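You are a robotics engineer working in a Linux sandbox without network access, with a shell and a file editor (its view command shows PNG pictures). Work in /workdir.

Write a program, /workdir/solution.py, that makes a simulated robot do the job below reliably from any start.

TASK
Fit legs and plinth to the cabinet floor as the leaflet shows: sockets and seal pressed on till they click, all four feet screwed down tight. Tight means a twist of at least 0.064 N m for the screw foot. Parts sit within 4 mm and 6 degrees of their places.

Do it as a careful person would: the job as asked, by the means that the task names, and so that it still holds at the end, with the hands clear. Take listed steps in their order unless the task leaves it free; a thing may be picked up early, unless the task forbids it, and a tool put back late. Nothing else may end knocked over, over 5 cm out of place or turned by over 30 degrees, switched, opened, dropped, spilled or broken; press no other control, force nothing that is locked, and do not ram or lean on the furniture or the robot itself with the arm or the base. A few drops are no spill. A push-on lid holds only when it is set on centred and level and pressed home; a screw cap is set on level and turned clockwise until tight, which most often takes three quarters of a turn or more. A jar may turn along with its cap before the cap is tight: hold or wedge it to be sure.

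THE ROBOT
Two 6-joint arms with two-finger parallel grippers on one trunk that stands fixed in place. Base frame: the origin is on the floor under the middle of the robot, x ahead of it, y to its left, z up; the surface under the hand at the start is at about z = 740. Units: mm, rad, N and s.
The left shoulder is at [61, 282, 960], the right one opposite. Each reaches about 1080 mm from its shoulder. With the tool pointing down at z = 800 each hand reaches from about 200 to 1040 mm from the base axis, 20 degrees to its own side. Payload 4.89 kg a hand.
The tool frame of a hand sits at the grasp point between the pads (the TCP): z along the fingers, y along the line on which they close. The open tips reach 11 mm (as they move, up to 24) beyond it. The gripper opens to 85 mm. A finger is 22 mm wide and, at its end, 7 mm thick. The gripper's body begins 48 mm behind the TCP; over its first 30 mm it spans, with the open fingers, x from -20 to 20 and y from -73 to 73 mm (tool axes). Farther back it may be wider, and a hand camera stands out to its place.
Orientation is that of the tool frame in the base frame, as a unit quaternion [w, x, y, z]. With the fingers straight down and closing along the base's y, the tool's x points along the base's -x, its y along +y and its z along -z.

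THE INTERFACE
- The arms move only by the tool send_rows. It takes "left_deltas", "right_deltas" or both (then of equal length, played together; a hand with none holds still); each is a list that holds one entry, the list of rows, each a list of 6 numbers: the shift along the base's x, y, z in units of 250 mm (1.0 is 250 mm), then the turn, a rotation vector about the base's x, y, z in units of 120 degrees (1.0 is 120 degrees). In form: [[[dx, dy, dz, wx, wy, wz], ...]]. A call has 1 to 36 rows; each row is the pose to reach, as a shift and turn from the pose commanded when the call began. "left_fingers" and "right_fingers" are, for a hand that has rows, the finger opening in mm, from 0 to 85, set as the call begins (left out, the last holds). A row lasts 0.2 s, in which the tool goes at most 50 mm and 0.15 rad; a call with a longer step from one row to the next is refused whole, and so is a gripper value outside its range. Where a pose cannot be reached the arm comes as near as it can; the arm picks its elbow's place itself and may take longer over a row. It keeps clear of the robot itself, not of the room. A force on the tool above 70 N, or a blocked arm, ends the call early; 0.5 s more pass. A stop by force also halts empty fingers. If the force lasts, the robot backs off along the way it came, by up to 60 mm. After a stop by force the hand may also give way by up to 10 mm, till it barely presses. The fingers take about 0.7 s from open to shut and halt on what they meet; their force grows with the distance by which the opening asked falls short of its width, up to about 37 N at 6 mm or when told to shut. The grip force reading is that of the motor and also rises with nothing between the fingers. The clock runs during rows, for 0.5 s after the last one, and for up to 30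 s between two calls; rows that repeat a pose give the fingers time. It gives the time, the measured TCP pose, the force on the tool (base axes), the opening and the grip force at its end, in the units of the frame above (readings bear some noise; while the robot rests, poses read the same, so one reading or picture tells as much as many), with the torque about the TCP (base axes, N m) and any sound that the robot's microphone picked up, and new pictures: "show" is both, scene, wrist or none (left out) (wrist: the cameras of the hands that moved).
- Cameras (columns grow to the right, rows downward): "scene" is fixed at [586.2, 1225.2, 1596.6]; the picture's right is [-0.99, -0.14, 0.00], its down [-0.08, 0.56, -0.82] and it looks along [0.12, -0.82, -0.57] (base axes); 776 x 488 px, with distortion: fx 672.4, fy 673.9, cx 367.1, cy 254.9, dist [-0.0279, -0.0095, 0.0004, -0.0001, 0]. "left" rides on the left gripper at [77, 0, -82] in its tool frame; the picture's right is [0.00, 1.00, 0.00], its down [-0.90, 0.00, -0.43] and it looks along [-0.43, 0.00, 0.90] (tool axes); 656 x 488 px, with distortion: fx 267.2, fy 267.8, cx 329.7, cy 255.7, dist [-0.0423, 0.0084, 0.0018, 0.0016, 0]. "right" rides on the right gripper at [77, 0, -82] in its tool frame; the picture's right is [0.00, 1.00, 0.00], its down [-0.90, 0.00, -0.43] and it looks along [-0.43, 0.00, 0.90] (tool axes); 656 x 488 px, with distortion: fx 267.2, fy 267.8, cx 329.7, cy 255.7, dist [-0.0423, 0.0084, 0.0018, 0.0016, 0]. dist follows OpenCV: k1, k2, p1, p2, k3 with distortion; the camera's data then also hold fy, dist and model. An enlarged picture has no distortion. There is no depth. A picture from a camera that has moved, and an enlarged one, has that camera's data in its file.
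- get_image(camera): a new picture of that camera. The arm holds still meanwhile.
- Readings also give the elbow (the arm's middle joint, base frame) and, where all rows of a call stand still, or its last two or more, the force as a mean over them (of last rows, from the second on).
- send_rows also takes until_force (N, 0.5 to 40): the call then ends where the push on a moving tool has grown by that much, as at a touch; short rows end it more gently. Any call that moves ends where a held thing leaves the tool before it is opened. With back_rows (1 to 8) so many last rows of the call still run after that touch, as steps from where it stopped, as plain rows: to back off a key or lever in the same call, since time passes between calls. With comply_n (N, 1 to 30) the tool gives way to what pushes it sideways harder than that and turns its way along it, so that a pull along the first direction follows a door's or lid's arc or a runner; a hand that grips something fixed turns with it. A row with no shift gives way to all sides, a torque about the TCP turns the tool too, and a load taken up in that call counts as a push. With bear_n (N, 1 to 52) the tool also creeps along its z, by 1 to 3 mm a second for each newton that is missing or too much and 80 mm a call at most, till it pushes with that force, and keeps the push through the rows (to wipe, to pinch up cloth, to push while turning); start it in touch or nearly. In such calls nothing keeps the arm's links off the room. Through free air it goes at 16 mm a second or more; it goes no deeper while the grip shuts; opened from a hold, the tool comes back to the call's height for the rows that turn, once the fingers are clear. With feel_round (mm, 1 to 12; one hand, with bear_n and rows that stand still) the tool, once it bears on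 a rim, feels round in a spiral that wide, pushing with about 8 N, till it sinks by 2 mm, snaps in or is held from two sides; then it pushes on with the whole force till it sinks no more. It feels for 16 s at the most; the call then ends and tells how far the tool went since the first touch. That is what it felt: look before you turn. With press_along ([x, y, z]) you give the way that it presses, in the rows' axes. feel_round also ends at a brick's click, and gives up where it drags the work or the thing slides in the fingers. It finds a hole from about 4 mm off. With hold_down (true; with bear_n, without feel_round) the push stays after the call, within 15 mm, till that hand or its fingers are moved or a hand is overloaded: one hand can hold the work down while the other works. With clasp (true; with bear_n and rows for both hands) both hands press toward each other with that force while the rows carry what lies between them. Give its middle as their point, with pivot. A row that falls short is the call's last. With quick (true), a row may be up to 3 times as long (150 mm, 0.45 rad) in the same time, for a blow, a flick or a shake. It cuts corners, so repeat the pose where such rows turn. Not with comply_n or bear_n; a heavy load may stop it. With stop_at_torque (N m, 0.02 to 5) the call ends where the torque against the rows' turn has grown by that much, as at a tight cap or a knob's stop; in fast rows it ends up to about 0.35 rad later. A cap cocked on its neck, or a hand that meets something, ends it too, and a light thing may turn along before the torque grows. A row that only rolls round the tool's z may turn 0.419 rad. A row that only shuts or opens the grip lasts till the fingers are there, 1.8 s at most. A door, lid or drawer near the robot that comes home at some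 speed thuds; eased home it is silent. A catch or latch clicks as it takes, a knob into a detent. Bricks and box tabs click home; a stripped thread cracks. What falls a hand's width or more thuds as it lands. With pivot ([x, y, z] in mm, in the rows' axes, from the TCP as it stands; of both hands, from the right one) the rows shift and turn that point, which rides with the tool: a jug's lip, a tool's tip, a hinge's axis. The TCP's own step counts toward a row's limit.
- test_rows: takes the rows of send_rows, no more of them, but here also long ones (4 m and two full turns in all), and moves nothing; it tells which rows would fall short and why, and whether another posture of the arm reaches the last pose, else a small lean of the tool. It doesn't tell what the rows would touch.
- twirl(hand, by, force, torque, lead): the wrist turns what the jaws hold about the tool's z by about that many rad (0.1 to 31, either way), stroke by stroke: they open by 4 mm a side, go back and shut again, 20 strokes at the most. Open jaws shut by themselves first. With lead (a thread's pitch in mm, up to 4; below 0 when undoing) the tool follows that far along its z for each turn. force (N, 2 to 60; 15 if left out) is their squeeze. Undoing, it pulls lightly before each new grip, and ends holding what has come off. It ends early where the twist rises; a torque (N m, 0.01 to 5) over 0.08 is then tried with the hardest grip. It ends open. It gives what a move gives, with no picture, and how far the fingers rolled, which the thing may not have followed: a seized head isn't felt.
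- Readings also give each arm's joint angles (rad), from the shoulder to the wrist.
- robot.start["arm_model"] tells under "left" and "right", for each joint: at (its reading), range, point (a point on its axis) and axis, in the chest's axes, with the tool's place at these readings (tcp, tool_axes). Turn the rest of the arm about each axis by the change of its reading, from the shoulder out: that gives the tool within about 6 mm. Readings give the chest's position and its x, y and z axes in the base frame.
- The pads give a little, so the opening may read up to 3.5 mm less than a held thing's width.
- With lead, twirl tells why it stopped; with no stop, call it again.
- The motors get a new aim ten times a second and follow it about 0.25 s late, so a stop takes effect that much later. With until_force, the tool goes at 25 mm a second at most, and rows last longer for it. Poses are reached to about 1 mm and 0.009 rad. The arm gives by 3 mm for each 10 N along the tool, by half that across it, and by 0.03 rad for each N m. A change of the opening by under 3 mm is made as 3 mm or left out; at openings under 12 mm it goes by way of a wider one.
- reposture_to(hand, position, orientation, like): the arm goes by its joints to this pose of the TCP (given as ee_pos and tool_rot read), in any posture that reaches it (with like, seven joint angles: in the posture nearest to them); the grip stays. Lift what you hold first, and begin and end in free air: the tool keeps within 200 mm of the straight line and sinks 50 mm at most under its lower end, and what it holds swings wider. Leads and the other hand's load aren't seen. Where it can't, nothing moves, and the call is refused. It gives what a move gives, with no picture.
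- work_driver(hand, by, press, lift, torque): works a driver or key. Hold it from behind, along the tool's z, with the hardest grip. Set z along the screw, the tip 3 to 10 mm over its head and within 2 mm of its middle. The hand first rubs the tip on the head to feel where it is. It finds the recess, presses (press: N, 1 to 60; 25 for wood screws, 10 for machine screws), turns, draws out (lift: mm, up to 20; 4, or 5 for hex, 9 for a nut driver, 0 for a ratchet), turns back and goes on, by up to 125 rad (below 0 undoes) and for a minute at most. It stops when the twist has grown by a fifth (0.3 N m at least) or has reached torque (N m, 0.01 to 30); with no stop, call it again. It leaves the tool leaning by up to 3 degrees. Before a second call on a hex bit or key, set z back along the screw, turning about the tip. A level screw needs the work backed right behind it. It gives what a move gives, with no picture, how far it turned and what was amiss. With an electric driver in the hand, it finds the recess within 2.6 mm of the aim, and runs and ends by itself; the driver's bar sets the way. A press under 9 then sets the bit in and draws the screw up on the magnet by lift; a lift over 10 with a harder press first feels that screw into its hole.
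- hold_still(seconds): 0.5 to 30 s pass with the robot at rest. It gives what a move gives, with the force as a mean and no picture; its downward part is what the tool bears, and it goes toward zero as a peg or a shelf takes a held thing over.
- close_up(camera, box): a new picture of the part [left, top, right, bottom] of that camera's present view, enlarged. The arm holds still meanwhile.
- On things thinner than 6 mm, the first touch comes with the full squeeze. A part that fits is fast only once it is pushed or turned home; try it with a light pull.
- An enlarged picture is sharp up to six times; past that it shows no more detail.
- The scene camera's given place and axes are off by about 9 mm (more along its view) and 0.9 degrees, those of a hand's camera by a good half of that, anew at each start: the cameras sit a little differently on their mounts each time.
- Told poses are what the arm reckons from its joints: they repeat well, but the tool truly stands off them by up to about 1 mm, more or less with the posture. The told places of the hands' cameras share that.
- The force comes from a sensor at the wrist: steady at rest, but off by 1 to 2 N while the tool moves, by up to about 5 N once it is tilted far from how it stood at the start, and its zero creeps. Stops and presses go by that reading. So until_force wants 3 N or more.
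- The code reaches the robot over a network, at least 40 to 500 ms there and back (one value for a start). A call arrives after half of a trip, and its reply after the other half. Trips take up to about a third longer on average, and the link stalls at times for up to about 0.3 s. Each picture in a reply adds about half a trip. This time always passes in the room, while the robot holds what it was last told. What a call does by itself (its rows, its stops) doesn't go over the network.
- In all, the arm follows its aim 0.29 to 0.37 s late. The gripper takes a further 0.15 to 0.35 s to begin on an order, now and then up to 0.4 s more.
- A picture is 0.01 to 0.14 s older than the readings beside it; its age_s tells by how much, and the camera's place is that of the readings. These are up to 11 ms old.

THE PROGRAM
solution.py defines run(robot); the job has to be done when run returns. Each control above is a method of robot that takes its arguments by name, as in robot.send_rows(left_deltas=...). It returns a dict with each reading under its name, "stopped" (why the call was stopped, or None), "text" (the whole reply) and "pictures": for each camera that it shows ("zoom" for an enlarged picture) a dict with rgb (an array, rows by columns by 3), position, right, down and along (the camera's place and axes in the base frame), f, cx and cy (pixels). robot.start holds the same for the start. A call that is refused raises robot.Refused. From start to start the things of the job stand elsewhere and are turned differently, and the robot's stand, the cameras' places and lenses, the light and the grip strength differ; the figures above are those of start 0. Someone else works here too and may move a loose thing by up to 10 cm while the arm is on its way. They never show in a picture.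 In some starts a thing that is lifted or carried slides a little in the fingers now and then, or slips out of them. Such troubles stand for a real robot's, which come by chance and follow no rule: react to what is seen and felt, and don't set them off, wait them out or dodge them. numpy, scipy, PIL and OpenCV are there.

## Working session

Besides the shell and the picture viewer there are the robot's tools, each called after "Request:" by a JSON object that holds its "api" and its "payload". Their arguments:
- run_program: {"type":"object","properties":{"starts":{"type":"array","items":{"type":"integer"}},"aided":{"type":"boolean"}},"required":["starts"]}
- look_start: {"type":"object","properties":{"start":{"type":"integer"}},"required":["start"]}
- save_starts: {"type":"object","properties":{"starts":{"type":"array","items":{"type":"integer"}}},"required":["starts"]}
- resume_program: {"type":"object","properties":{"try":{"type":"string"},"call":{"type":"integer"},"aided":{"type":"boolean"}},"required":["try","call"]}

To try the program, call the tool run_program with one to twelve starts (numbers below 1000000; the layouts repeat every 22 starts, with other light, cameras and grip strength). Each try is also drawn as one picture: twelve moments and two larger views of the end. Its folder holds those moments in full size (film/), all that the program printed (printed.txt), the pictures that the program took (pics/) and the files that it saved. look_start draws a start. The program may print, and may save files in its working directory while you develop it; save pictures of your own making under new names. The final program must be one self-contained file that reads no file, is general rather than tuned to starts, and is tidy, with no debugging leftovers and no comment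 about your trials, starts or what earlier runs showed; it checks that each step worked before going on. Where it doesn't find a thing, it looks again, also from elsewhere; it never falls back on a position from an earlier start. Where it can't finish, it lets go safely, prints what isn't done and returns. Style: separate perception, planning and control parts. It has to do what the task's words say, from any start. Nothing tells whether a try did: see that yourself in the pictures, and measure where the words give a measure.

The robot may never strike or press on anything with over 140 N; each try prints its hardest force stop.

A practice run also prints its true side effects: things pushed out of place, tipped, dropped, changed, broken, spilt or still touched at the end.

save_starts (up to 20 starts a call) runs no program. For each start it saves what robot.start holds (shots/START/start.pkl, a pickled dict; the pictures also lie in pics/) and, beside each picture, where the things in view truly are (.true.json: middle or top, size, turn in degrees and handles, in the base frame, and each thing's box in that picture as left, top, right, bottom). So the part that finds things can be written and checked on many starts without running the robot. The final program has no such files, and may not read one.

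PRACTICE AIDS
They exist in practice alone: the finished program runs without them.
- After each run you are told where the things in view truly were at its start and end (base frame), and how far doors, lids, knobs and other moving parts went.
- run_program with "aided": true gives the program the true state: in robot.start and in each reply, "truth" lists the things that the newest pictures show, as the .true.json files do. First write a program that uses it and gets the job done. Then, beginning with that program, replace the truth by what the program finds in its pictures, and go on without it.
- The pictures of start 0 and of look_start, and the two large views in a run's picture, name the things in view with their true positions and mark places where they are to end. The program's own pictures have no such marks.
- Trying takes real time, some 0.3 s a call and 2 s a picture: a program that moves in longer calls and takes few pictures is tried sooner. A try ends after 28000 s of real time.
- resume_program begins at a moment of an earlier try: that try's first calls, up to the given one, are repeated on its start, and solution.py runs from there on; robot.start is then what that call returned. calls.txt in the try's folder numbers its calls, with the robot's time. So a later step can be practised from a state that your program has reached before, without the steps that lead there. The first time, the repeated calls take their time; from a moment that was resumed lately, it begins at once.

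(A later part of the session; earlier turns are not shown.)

View /tmp/o.png

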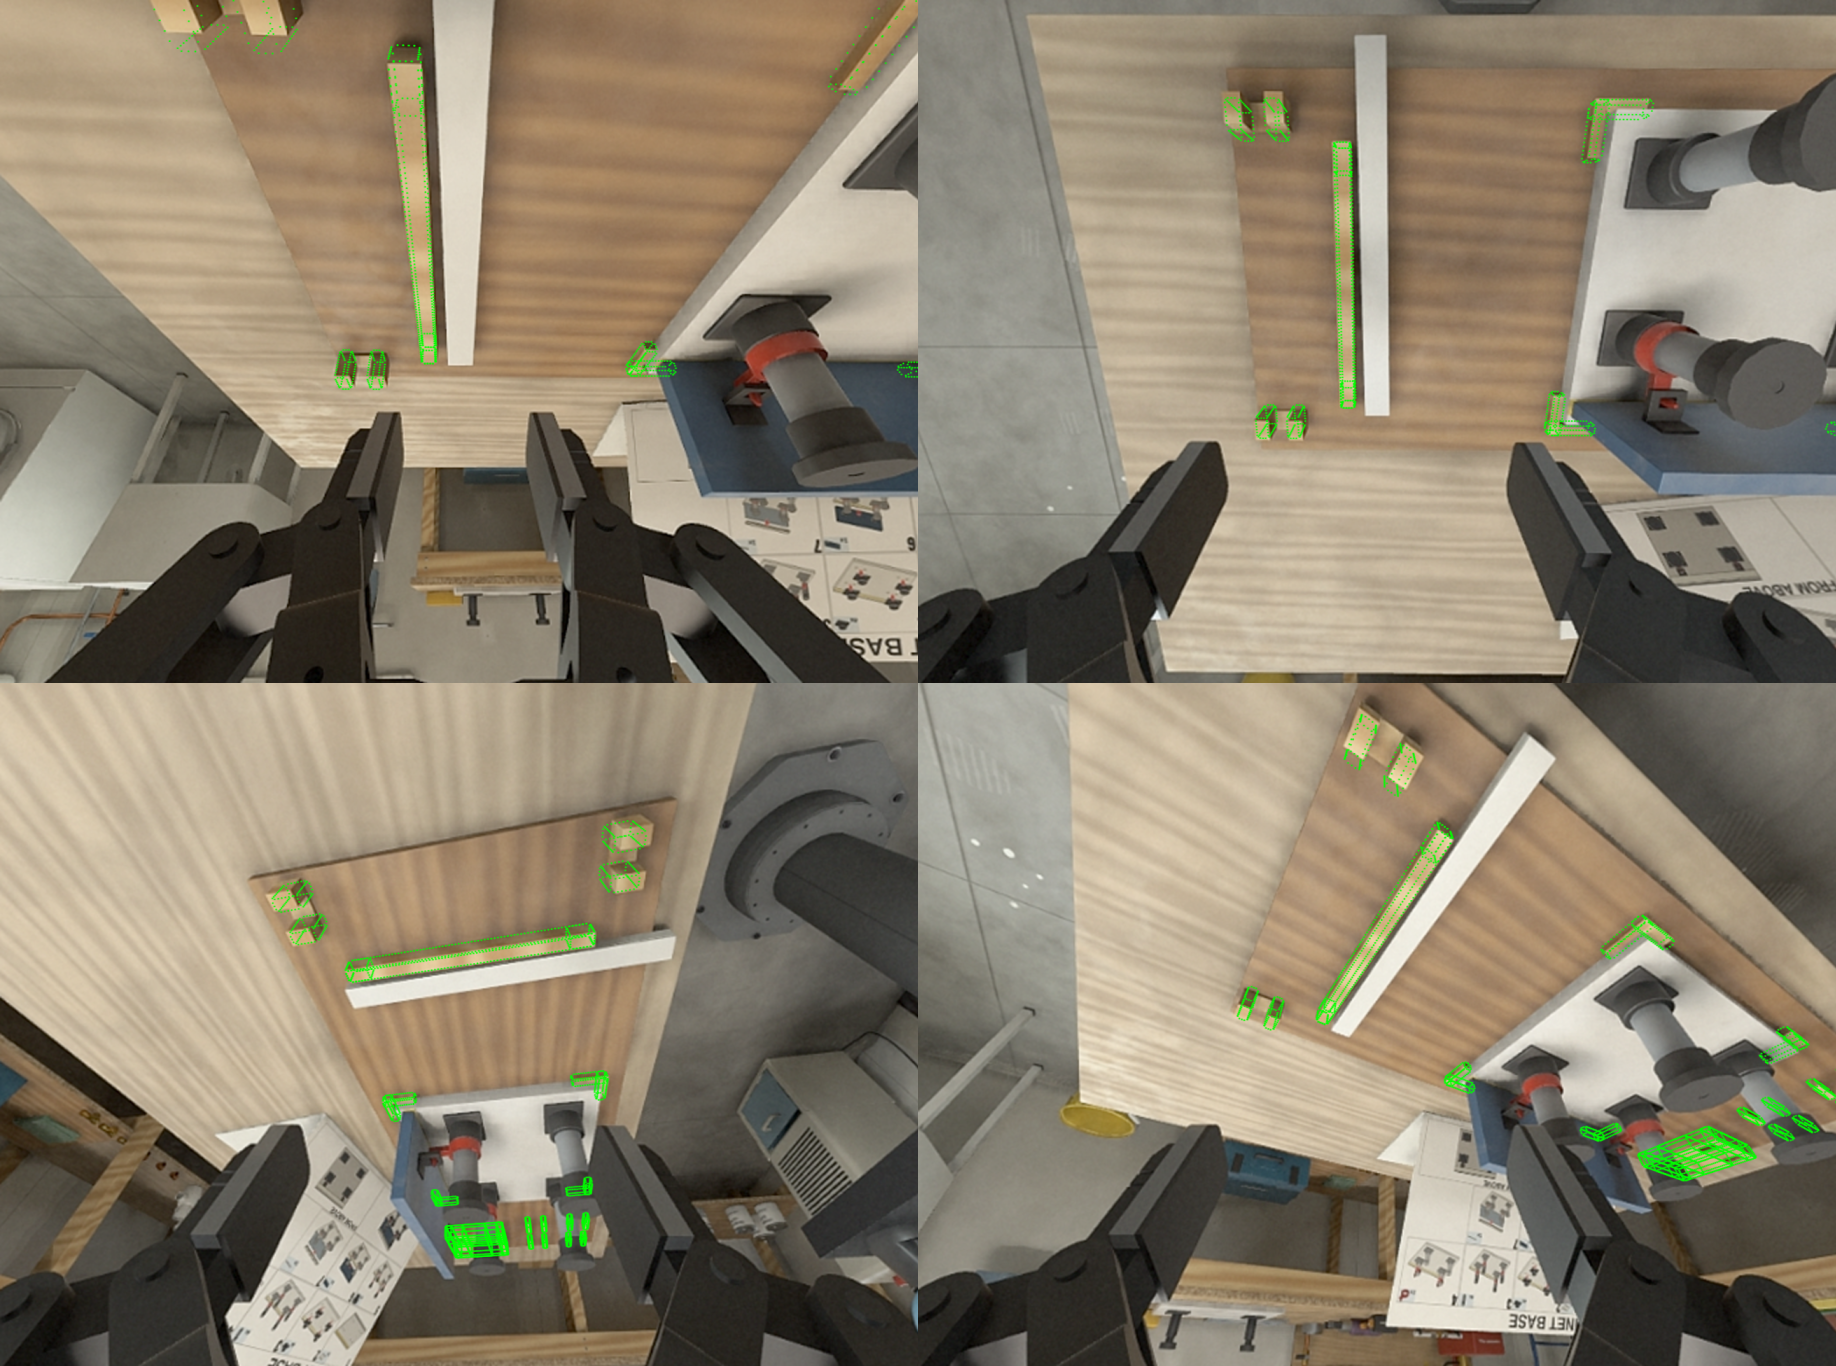

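```bash
cd /workdir; ls; ls src dev; wc -l src/*; cat src/a_geometry.py
```

```text
dev
pics
runs
shots
solution.py
src
src_v1
src_v2
src_v3
start0
dev:
aids.py
base.py
build.py
cal1.py
cam.py
corr0.npy
data.py
dbg1.py
dbg2.py
dbg3.py
dbg4.py
dbg5.py
dbg6.py
dbg7.py
dbg8.py
ed.py
job_front.py
job_survey.py
kin.py
lib.py
listtruth.py
meas.py
mock.py
paths24.pkl
rec.py
replay.py
sheet.py
test_find.py
test_floor.py
test_plan.py
test_refind.py

src:
a_geometry.py
b_perception.py
c_planning.py
d_control.py
e_job.py
   497 src/a_geometry.py
   676 src/b_perception.py
   411 src/c_planning.py
   164 src/d_control.py
   528 src/e_job.py
  2276 total
"""Fit the legs and the plinth to a cabinet floor, in the order of the leaflet.

The file has five parts: geometry (shapes of the kit and of the robot), perception (finding
things in pictures), planning (grasps, regrasps and paths), control (moving the arms) and the
job itself. Lengths are in mm, and a pose is a 4 x 4 matrix.
"""
import collections
import contextlib
import functools
import itertools
from dataclasses import dataclass

import cv2
import numpy as np
from scipy import ndimage, optimize
from scipy.spatial.transform import Rotation

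# ======================================================================================
# Geometry
# ======================================================================================

inv = np.linalg.inv
norm = np.linalg.norm
UP = np.array([0.0, 0.0, 1.0])


def shift(x=0.0, y=0.0, z=0.0):
    pose = np.eye(4)
    pose[:3, 3] = x, y, z
    return pose


def spin(rotvec):
    pose = np.eye(4)
    pose[:3, :3] = Rotation.from_rotvec(rotvec).as_matrix()
    return pose


def turn(axis, degrees):
    return spin(np.radians(degrees) * np.eye(3)["xyz".index(axis)])


def apply(pose, points):
    """Points (M, 3) carried by one pose, or by each of a stack of poses."""
    return points @ np.swapaxes(pose[..., :3, :3], -1, -2) + pose[..., None, :3, 3]


def nudge(pose, twist, about):
    """The pose shifted by twist[:3] and turned by twist[3:] about a point."""
    return shift(*(about + twist[:3])) @ spin(twist[3:]) @ shift(*-about) @ pose


def turn_between(a, b):
    """Rotation vector, in base axes, that takes the axes of pose a to those of pose b."""
    return Rotation.from_matrix(b[:3, :3] @ a[:3, :3].T).as_rotvec()


def blend(a, b, share):
    pose = spin(share * turn_between(a, b)) @ a
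    pose[:3, 3] = a[:3, 3] + share * (b[:3, 3] - a[:3, 3])
    return pose


def heading(pose):
    return np.degrees(np.arctan2(pose[1, 0], pose[0, 0]))


def lean(pose):
    return np.degrees(np.arccos(np.clip(pose[..., 2, 2], -1, 1)))


def grid(*axes):
    return np.stack(np.meshgrid(*axes, indexing="ij"), -1).reshape(-1, len(axes))


def spaced(low, high, step):
    return np.linspace(low, high, int(np.ceil(abs(high - low) / step)) + 1)


def circle(radius, step):
    angles = spaced(0, 2 * np.pi, min(step / radius, 0.8))[:-1]
    return np.c_[np.cos(angles), np.sin(angles), np.zeros(len(angles))]


class Solids:
    """A set of boxes and round rods, each with a frame of its own."""

    def __init__(self, frames=(), halves=(), rounds=()):
        self.frames = np.reshape(frames, (-1, 4, 4)).astype(float)
        self.halves = np.reshape(halves, (-1, 3)).astype(float)
        self.rounds = np.array(rounds, bool)

    def __add__(self, other):
        return Solids(np.concatenate([self.frames, other.frames]),
                      np.concatenate([self.halves, other.halves]),
                      np.concatenate([self.rounds, other.rounds]))

    def __iter__(self):
        return zip(self.frames, self.halves, self.rounds)

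    def moved(self, pose):
        return Solids(pose @ self.frames, self.halves, self.rounds)

    def grown(self, by):
        return Solids(self.frames, np.maximum(self.halves + by, 0.01), self.rounds)

    def local(self, points):
        return (points - self.frames[:, None, :3, 3]) @ self.frames[:, :3, :3]

    def distances(self, points):
        """Signed distance of each point (columns) from each solid (rows)."""
        p = np.abs(self.local(points))
        p[self.rounds, :, 0] = np.hypot(p[self.rounds, :, 0], p[self.rounds, :, 1])
        p[self.rounds, :, 1] = -1e6
        p -= self.halves[:, None]
        return norm(np.maximum(p, 0), axis=2) + np.minimum(p.max(2), 0)

    def distance(self, points):
        return self.distances(points).min(0, initial=1e3)

    def only(self, keep):
        return Solids(self.frames[keep], self.halves[keep], self.rounds[keep])

    def near(self, point, reach):
        return self.only(self.distances(point[None])[:, 0] < reach)

    def hide(self, points, eye):
        """Which of the points these solids hide from the eye."""
        start = self.local(points)
        way = self.local(eye[None]) - start
        way[np.abs(way) < 1e-9] = 1e-9
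        a, b = (-self.halves[:, None] - start) / way, (self.halves[:, None] - start) / way
        enter, leave = np.minimum(a, b), np.maximum(a, b)
        s, w = start[self.rounds, :, :2], way[self.rounds, :, :2]
        square = (w * w).sum(2)
        middle = -(s * w).sum(2) / square
        chord = middle ** 2 - ((s * s).sum(2) - self.halves[self.rounds, :1] ** 2) / square
        chord = np.sign(chord) * np.sqrt(np.abs(chord))
        enter[self.rounds, :, :2] = (middle - chord)[..., None]
        leave[self.rounds, :, :2] = (middle + chord)[..., None]
        return (np.maximum(enter.max(2), 0) < np.minimum(leave.min(2), 1)).any(0)

    def corners(self):
        """For each solid, points whose convex hull it is."""
        for frame, half, is_round in self:
            if is_round:
                ring = circle(1, 0.4)
                unit = np.r_[ring + UP, ring - UP]
            else:
                unit = grid((-1, 1), (-1, 1), (-1, 1))
            yield apply(frame, unit * half)

    def skin(self, step):
        """Points spread over the outer surface."""
        found = []
        for frame, half, is_round in self:
            if is_round:
                ring = circle(half[0], step) * half[0]
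                points = np.concatenate([ring + UP * z for z in spaced(-half[2], half[2], step)]
                                        + [np.array([UP, -UP]) * half[2]])
            else:
                points = grid(*(spaced(-h, h, step) for h in half))
                points = points[(np.abs(points) > half - 1e-6).any(1)]
            found.append(apply(frame, points))
        points = np.concatenate(found)
        return points[self.distance(points) > -0.5]


def box(x0, x1, y0, y1, z0, z1):
    low, high = np.array([x0, y0, z0]), np.array([x1, y1, z1])
    return Solids(shift(*(low + high) / 2), np.abs(high - low) / 2, [False])


def rod(radius, z0, z1, x=0.0, y=0.0):
    return Solids(shift(x, y, (z0 + z1) / 2), [radius, radius, (z1 - z0) / 2], [True])


def rod_between(a, b, radius):
    way = (b - a) / norm(b - a)
    frame = shift(*a)
    frame[:3, :3] = Rotation.align_vectors(way, UP)[0].as_matrix()
    return rod(radius, 0, norm(b - a)).moved(frame)


def joined(solids):
    return sum(solids, Solids())


def line_edge(a, b, step=3.0):
    """Edge samples are rows of a point and the direction of the edge there."""
    a, b = np.array(a, float), np.array(b, float)
    count = max(2, int(norm(b - a) / step))
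    points = a + np.outer((np.arange(count) + 1) / (count + 1), b - a)
    return np.c_[points, np.tile((b - a) / norm(b - a), (count, 1))]


def round_edge(radius, z, x=0.0, y=0.0, step=3.0):
    ring = circle(radius, step)
    return np.c_[ring * radius + (x, y, z), np.cross(UP, ring)]


def square_edge(x0, x1, y0, y1, z, step=3.0):
    ends = [(x0, y0, z), (x1, y0, z), (x1, y1, z), (x0, y1, z)]
    return np.concatenate([line_edge(ends[i - 1], ends[i], step) for i in range(4)])


def box_edges(x0, x1, y0, y1, z0, z1, step=3.0):
    posts = [line_edge((x, y, z0), (x, y, z1), step) for x in (x0, x1) for y in (y0, y1)]
    return np.concatenate(posts + [square_edge(x0, x1, y0, y1, z, step) for z in (z0, z1)])


class Shape:
    """What a kind of thing looks like and what room it takes, in its own frame."""

    def __init__(self, name, tone, solids, edges, barrels=(), folds=1, bore=None, lookalikes=()):
        self.name, self.tone, self.solids = name, tone, solids
        self.edges = np.concatenate(edges)
        self.barrels = barrels        # (x, y, radius, z0, z1) of round walls seen in outline
        self.folds = folds            # turns about z that look the same; 0 if it is round
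        self.bore = bore or Solids()  # room inside the solids that is in fact empty
        corners = np.concatenate(list(solids.corners()))
        self.middle = (corners.min(0) + corners.max(0)) / 2
        self.radius = norm(corners - self.middle, axis=1).max()
        self.skin = solids.skin(max(7.0, self.radius / 12))
        self.round = folds not in (1, 2)
        self.lookalikes = [shift(*self.middle) @ twist @ shift(*-self.middle)
                           for twist in lookalikes]

    def centre(self, pose):
        return apply(pose, self.middle[None])[..., 0, :]

    def differs(self, a, b):
        """How far two poses lie apart, in mm and degrees; the roll of a round thing is ignored."""
        if self.round:
            angle = lean(inv(a) @ b)
        else:
            angle = min(np.degrees(norm(turn_between(a @ twin, b))) for twin in self.twins())
        return norm(self.centre(a) - self.centre(b)), angle

    def twins(self):
        """The turns of the frame that leave the thing as it is."""
        count = self.folds or 12
        return np.array([turn("z", 360 * i / count) for i in range(count)])

    def outline(self, eye):
        """All edge samples for an eye at this place, hidden ones included."""
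        found = [self.edges]
        for x, y, radius, z0, z1 in self.barrels:
            away = np.hypot(eye[0] - x, eye[1] - y)
            if away > 1.2 * radius:
                toward, spread = np.arctan2(eye[1] - y, eye[0] - x), np.arccos(radius / away)
                for angle in (toward - spread, toward + spread):
                    at = x + radius * np.cos(angle), y + radius * np.sin(angle)
                    found.append(line_edge((*at, z0), (*at, z1), 2.0))
        return np.concatenate(found)


# The origin of a part is on its axis at its lower face, and z points up as the part is fitted.
SOCKET = Shape(
    "leg socket", "grey",
    box(-33, 33, -25, 25, 0, 5) + rod(22, 5, 29) + rod(21, 29, 30)
    + rod(4.7, -10, 0, x=-20) + rod(4.7, -10, 0, x=20),
    [box_edges(-32.7, 32.7, -24.7, 24.7, 0.3, 4.7), round_edge(21, 30),
     square_edge(-11.35, 11.35, -11.35, 11.35, 30, 1.5)],
    barrels=[(0, 0, 22, 5, 29)], folds=2,
    lookalikes=[turn("z", roll) for roll in range(30, 180, 30)])
TUBE = Shape(
    "leg tube", "grey", box(-11, 11, -11, 11, 0, 24) + rod(16, 24, 98) + rod(14, 98, 100),
    [box_edges(-10.8, 10.8, -10.8, 10.8, 0.2, 24, 1.5), round_edge(16, 24), round_edge(14, 100)],
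    barrels=[(0, 0, 16, 24, 78), (0, 0, 15.7, 78, 98)], folds=4,
    lookalikes=[turn("y", end) @ turn("z", roll) for end in (0, 180) for roll in range(0, 90, 18)]
    + [shift(z=-20), shift(z=20)])
CLIP = Shape(
    "plinth clip", "red",
    rod(21, 0, 14) + box(20, 47, -6.5, 6.5, 0, 8) + rod(4, 8, 19, x=40) + rod(1.5, 19, 24, x=40),
    [round_edge(radius, z) for radius in (16.5, 21) for z in (0, 14)]
    + [round_edge(1.5, 24, x=40), box_edges(20, 46.8, -6.3, 6.3, 0.2, 7.8, 2.0)],
    barrels=[(0, 0, 21, 0, 14), (40, 0, 4, 8, 19)], bore=rod(16.5, -20, 34),
    lookalikes=[shift(z=-10) @ turn("x", 180)])
FOOT = Shape(
    "screw foot", "grey", rod(20, 0, 24) + rod(26.8, 24, 34),
    [round_edge(20, 0), round_edge(26.8, 24), round_edge(26.8, 34)],
    barrels=[(0, 0, 20, 0, 24), (0, 0, 26.8, 24, 34)], folds=0, lookalikes=[turn("x", 180)])
BOARD = Shape(
    "plinth board", "blue",
    box(-150, 150, -8, 8, 0, 115)
    + joined(box(x - 13.5, x + 13.5, 8, 36, 40, 45) + box(x - 13.5, x + 13.5, 8, 11, 45, 64)
             for x in (-100, 100)),
    [box_edges(-149.8, 149.8, -7.8, 7.8, 0.2, 114.8, 6.0)]
    + [edge for x in (-100, 100)
       for edge in (box_edges(x - 13.5, x + 13.5, 11, 36, 40, 45, 2.0),
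                    square_edge(x - 6.75, x + 6.75, 21.25, 30.75, 45, 1.5),
                    box_edges(x - 13.5, x + 13.5, 8, 11, 45, 64))],
    lookalikes=[shift(y=-28) @ turn("z", 180), turn("y", 180), shift(y=-28) @ turn("x", 180)])
SEAL = Shape(
    "plinth seal", "white",
    box(-150, 150, -11.5, 11.5, 11, 14)
    + joined(box(-150, 150, 8.5 * side, 11.5 * side, 0, 11) for side in (-1, 1)),
    [square_edge(-149.8, 149.8, -11.3, 11.3, 13.8, 4.0)]
    + [line_edge((-150, y, 0), (150, y, 0), 4.0) for y in (-11.3, -8.6, 8.6, 11.3)]
    + [line_edge((x, y, 0), (x, y, 11), 2.0)
       for x in (-150, 150) for y in (-11.3, -8.6, 8.6, 11.3)],
    folds=2, lookalikes=[turn("x", roll) for roll in (90, 180, 270)])

# The floor's origin is the middle of its upper face, with x toward the yellow stripe.
LEGS = [(x, y) for x in (45, -85) for y in (-100, 100)]
HOLES = np.array([(x, y + side, 0.0) for x, y in LEGS for side in (-20, 20)])
STRIPE = (103.5, 118.5)
FLOOR = Shape(
    "cabinet floor", "white", box(-130, 130, -150, 150, -18, 0),
    [square_edge(-130, 130, -150, 150, 0, 10.0)]
    + [line_edge((x, -150, 0), (x, 150, 0), 12.0) for x in STRIPE]
    + [round_edge(5, 0, x, y) for x, y, _ in HOLES])
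LEAFLET = Shape(
    "leaflet", "white", box(0, 297, -210, 210, -130, 0).moved(turn("y", -60)),
    [np.c_[apply(turn("y", -60), e[:, :3]), apply(turn("y", -60), e[:, 3:])]
     for e in [square_edge(0, 297, -210, 210, 0, 10.0)]])

# What stands fixed around the floor, in the floor's frame.
BENCH_Z, TRAY_Z = -30.0, -18.0
BENCH = box(-205, 495, -600, 600, -90, BENCH_Z)
TRAY = box(-165, 165, -445, 445, BENCH_Z, TRAY_Z)
FIXTURES = (
    joined(box(x - 4, x + 4, y - 28, y + 28, TRAY_Z, -6)
           for x in (-141, -109, -56, -24) for y in (300, 400))
    + joined(box(30, 150, *span, TRAY_Z, 5) for span in ((289, 303), (327, 383), (407, 421)))
    + joined(box(*span, 289, 421, TRAY_Z, 5) for span in ((30, 42), (66, 114), (138, 150)))
    + joined(box(x * 100, x * 141, y * 151, y * 161, TRAY_Z, -7)
             + box(x * 131, x * 141, y * 118, y * 161, TRAY_Z, -7)
             for x in (-1, 1) for y in (-1, 1))
    + joined(box(x - 10, x + 10, y - 5, y + 5, TRAY_Z, 12)
             for x in (-125, 125) for y in (-432, -404))
    + joined(box(x - 10, x + 10, -361, -349, TRAY_Z, 0) for x in (-100, 100)))

# Where each part belongs, in the floor's frame.
SEATS = {
    SOCKET: [shift(x, y, 0) @ turn("z", 90) for x, y in LEGS],
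    TUBE: [shift(x, y, 8) for x, y in LEGS],
    CLIP: [shift(x, y, 30) for x, y in LEGS[:2]],
    FOOT: [shift(x, y, 86) for x, y in LEGS],
    BOARD: [shift(111, 0, 0) @ turn("z", 90)],
    SEAL: [shift(111, 0, 104) @ turn("z", 90)],
}


@dataclass
class Joint:
    """How a kind of part goes onto what carries it, its host."""
    entry: float    # height over its seat at which it meets the host
    zone: Solids    # where it does so; the host's edges in there are the marks to aim by
    push: float     # N
    wiggle: float   # degrees by which it is turned to and fro if it catches
    slant: float    # degrees of slant of the hand that begin to matter
    releases: list  # where it may be let go, relative to its seat, each with a cost
    snaps: bool = False


def rocked(degrees, y, z):
    return shift(0, y, z) @ turn("x", degrees) @ shift(0, -y, -z)


JOINTS = {
    SOCKET: Joint(10, rod(30, -1, 1), 50, 4, 20, [(shift(), 0)], snaps=True),
    TUBE: Joint(22, rod(25, 21, 23), 10, 7, 35, [(shift(), 0)]),
    CLIP: Joint(78, rod(20, 77, 79), 8, 3, 30, [(shift(z=z), z / 7) for z in (0, 7, 14)]),
    FOOT: Joint(22, rod(20, 21, 23), 6, 7, 25, [(shift(z=9), 0)]),
    BOARD: Joint(14, rod(9, 37, 56, -100, 26) + rod(9, 37, 56, 100, 26), 8, 1.2, 50,
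                 [(shift(), 0), (rocked(-4, 26, 42), 3)]),
    SEAL: Joint(11, box(-150, 150, -9, 9, 10, 12), 50, 0.7, 40, [(shift(), 0)], snaps=True),
}

FINGERS_DOWN = turn("y", 180)
WIDE_OPEN = 85.0


def finger_reach(gap):
    """How far the finger tips reach beyond the TCP; the linkage swings them out as they shut."""
    return 24 - 57.15 * (0.995 - np.sqrt(1 - (gap / 114.3 - 0.1) ** 2))


def slanted_link(y0, z0, y1, z1, half_width, half_thickness):
    length = np.hypot(y1 - y0, z1 - z0)
    link = box(-half_width, half_width, -half_thickness, half_thickness, -5, length + 5)
    return link.moved(shift(0, y0, z0) @ spin([np.arctan2(y0 - y1, z1 - z0), 0, 0]))


@functools.lru_cache(maxsize=None)
def finger_solids(gap):
    """Both fingers with their links, in the tool's frame."""
    tip, pad = finger_reach(gap), gap / 2
    elbow = np.interp(gap, (16, 50, 85), (58, 66, 64)), np.interp(gap, (16, 85), (-68, -86))
    finger = (box(-11, 11, pad, pad + 7, tip - 38, tip)
              + box(-11, 11, pad + 7, pad + 13, tip - 42, tip - 6)
              + box(-14, 14, pad + 2, pad + 33, tip - 57, tip - 40)
              + slanted_link(13, -77, pad + 8, tip - 45, 20, 6)
              + slanted_link(*elbow, pad + 27, tip - 52, 12, 7))
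    return finger + finger.moved(turn("z", 180))


PALM = box(-20, 20, -42, 42, -103, -62) + box(-20, 20, -20, 20, -62, -46)
LENS = np.array([77.0, 0.0, -82.0])
HAND_BODY = (rod(39, -195, -103) + box(-56, -30, -16, 16, -120, -82)
             + box(-14, 14, -14, 14, -28, 0).moved(shift(*LENS) @ turn("y", -25.5))
             + box(38, 75, -8, 8, -127, -100))


@functools.lru_cache(maxsize=None)
def hand_solids(gap):
    return finger_solids(gap) + PALM + HAND_BODY


@functools.lru_cache(maxsize=None)
def hand_skin(gap):
    """Points on the hand, close together at the finger tips."""
    fingers = finger_solids(gap)
    fine = fingers.skin(7.5)
    coarse = (fingers + PALM + HAND_BODY).skin(20.0)
    return np.r_[fine[fine[:, 2] > finger_reach(gap) - 24], coarse]


class Kinematics:
    """Closed-form kinematics of one arm, with the elbow up and the wrist as at the start."""

    FREE = [0, 1, 3, 4, 5, 6]

    def __init__(self, start, side):
        model = start["arm_model"][side]
        points = np.array(model["point"])[self.FREE]
        axes = np.array(model["axis"])[self.FREE]
        self.sign = 1.0 if side == "left" else -1.0
        self.base = points[0] + start["chest position"]
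        self.limits = np.array(model["range"])[self.FREE]
        across = axes[1] / norm(axes[1])
        steps = np.diff(points, axis=0)
        self.upper, self.fore = norm(np.cross(steps[1:3], across), axis=1)
        self.offset = (points[4] - points[0]) @ across
        self.link = abs(steps[4] @ axes[4])
        self.tool = abs((np.array(model["tcp"]) - points[4]) @ axes[5])

    def solve(self, poses):
        """Joint angles for a stack of poses, and the room (mm) that is left to the arm's reach.

        The room is negative where a pose is out of reach or beyond a joint's range.
        """
        wrist = poses[..., :3, 3] - self.tool * poses[..., :3, 2] - self.base
        radius = np.maximum(np.hypot(wrist[..., 0], wrist[..., 1]), abs(self.offset) + 1)
        head = np.arctan2(wrist[..., 1], wrist[..., 0]) - np.arcsin(self.offset / radius)
        cos, sin = np.cos(head)[..., None], np.sin(head)[..., None]
        ahead = cos * poses[..., 0, :3] + sin * poses[..., 1, :3]
        aside = cos * poses[..., 1, :3] - sin * poses[..., 0, :3]
        axes = np.stack([ahead, aside, poses[..., 2, :3]], -2)
        x, z = axes[..., 0], axes[..., 2]
        bend = np.arccos(np.clip(-self.sign * z[..., 1], -1, 1))
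        pitch = np.arctan2(-z[..., 0], -z[..., 2])
        back = np.stack([-np.cos(pitch), 0 * pitch, np.sin(pitch)], -1)
        roll = np.arctan2((x * np.cross(z, back)).sum(-1), (x * back).sum(-1))
        out = np.sqrt(radius ** 2 - self.offset ** 2) + self.link * back[..., 0]
        high = wrist[..., 2] + self.link * back[..., 2]
        span = np.hypot(out, high)
        elbow = np.arccos(np.clip((span ** 2 - self.upper ** 2 - self.fore ** 2)
                                  / (2 * self.upper * self.fore), -1, 1))
        shoulder = np.arctan2(out, high) - np.arctan2(self.fore * np.sin(elbow),
                                                      self.upper + self.fore * np.cos(elbow))
        joints = np.stack([-self.sign * head, shoulder, elbow, shoulder + elbow - pitch, bend,
                           -self.sign * roll], -1)
        spare = np.minimum(joints - self.limits[:, 0], self.limits[:, 1] - joints)
        allowed = ((np.delete(spare, 2, -1).min(-1) > 0.1) & (np.sin(bend) > 0.3)
                   & (joints[..., 3] > 0.45) & (elbow < 2.5))
        return joints, np.where(allowed, self.upper + self.fore - 0.3 - span, -1e3)

    def chain(self, joints):
        """The tool's pose, and the corners of the arm from the shoulder to the wrist."""
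        q = joints
        frame = shift(*self.base) @ spin([0, 0, -self.sign * q[0]])
        frame = frame @ spin([0, q[1], 0])
        corners = [(frame @ (0, self.offset, 0, 1))[:3]]
        frame = frame @ shift(z=self.upper)
        corners += [(frame @ (0, self.offset, 0, 1))[:3], frame[:3, 3]]
        frame = frame @ spin([0, q[2], 0]) @ shift(z=self.fore)
        corners.append(frame[:3, 3])
        frame = frame @ shift(y=self.offset) @ spin([0, -q[3], 0])
        corners.append(frame[:3, 3])
        frame = frame @ shift(x=self.link) @ spin([self.sign * (q[4] - np.pi / 2), 0, 0])
        corners.append(frame[:3, 3])
        tool = frame @ FINGERS_DOWN @ spin([0, 0, -self.sign * q[5]]) @ shift(z=self.tool)
        corners.append((tool @ (0, 0, -195, 1))[:3])
        return tool, np.array(corners)

    def balls(self, joints):
        """Centres and radii of balls that hold the arm, the hand apart."""
        _, corners = self.chain(joints)
        centres, radii = [], []
        for a, b, count, radius in zip(corners, corners[1:], (6, 3, 8, 3, 3, 2),
                                       (70, 70, 58, 56, 56, 56)):
            centres.append(np.linspace(a, b, count))
            radii += [radius] * count
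        return np.concatenate(centres), np.array(radii, float)
```

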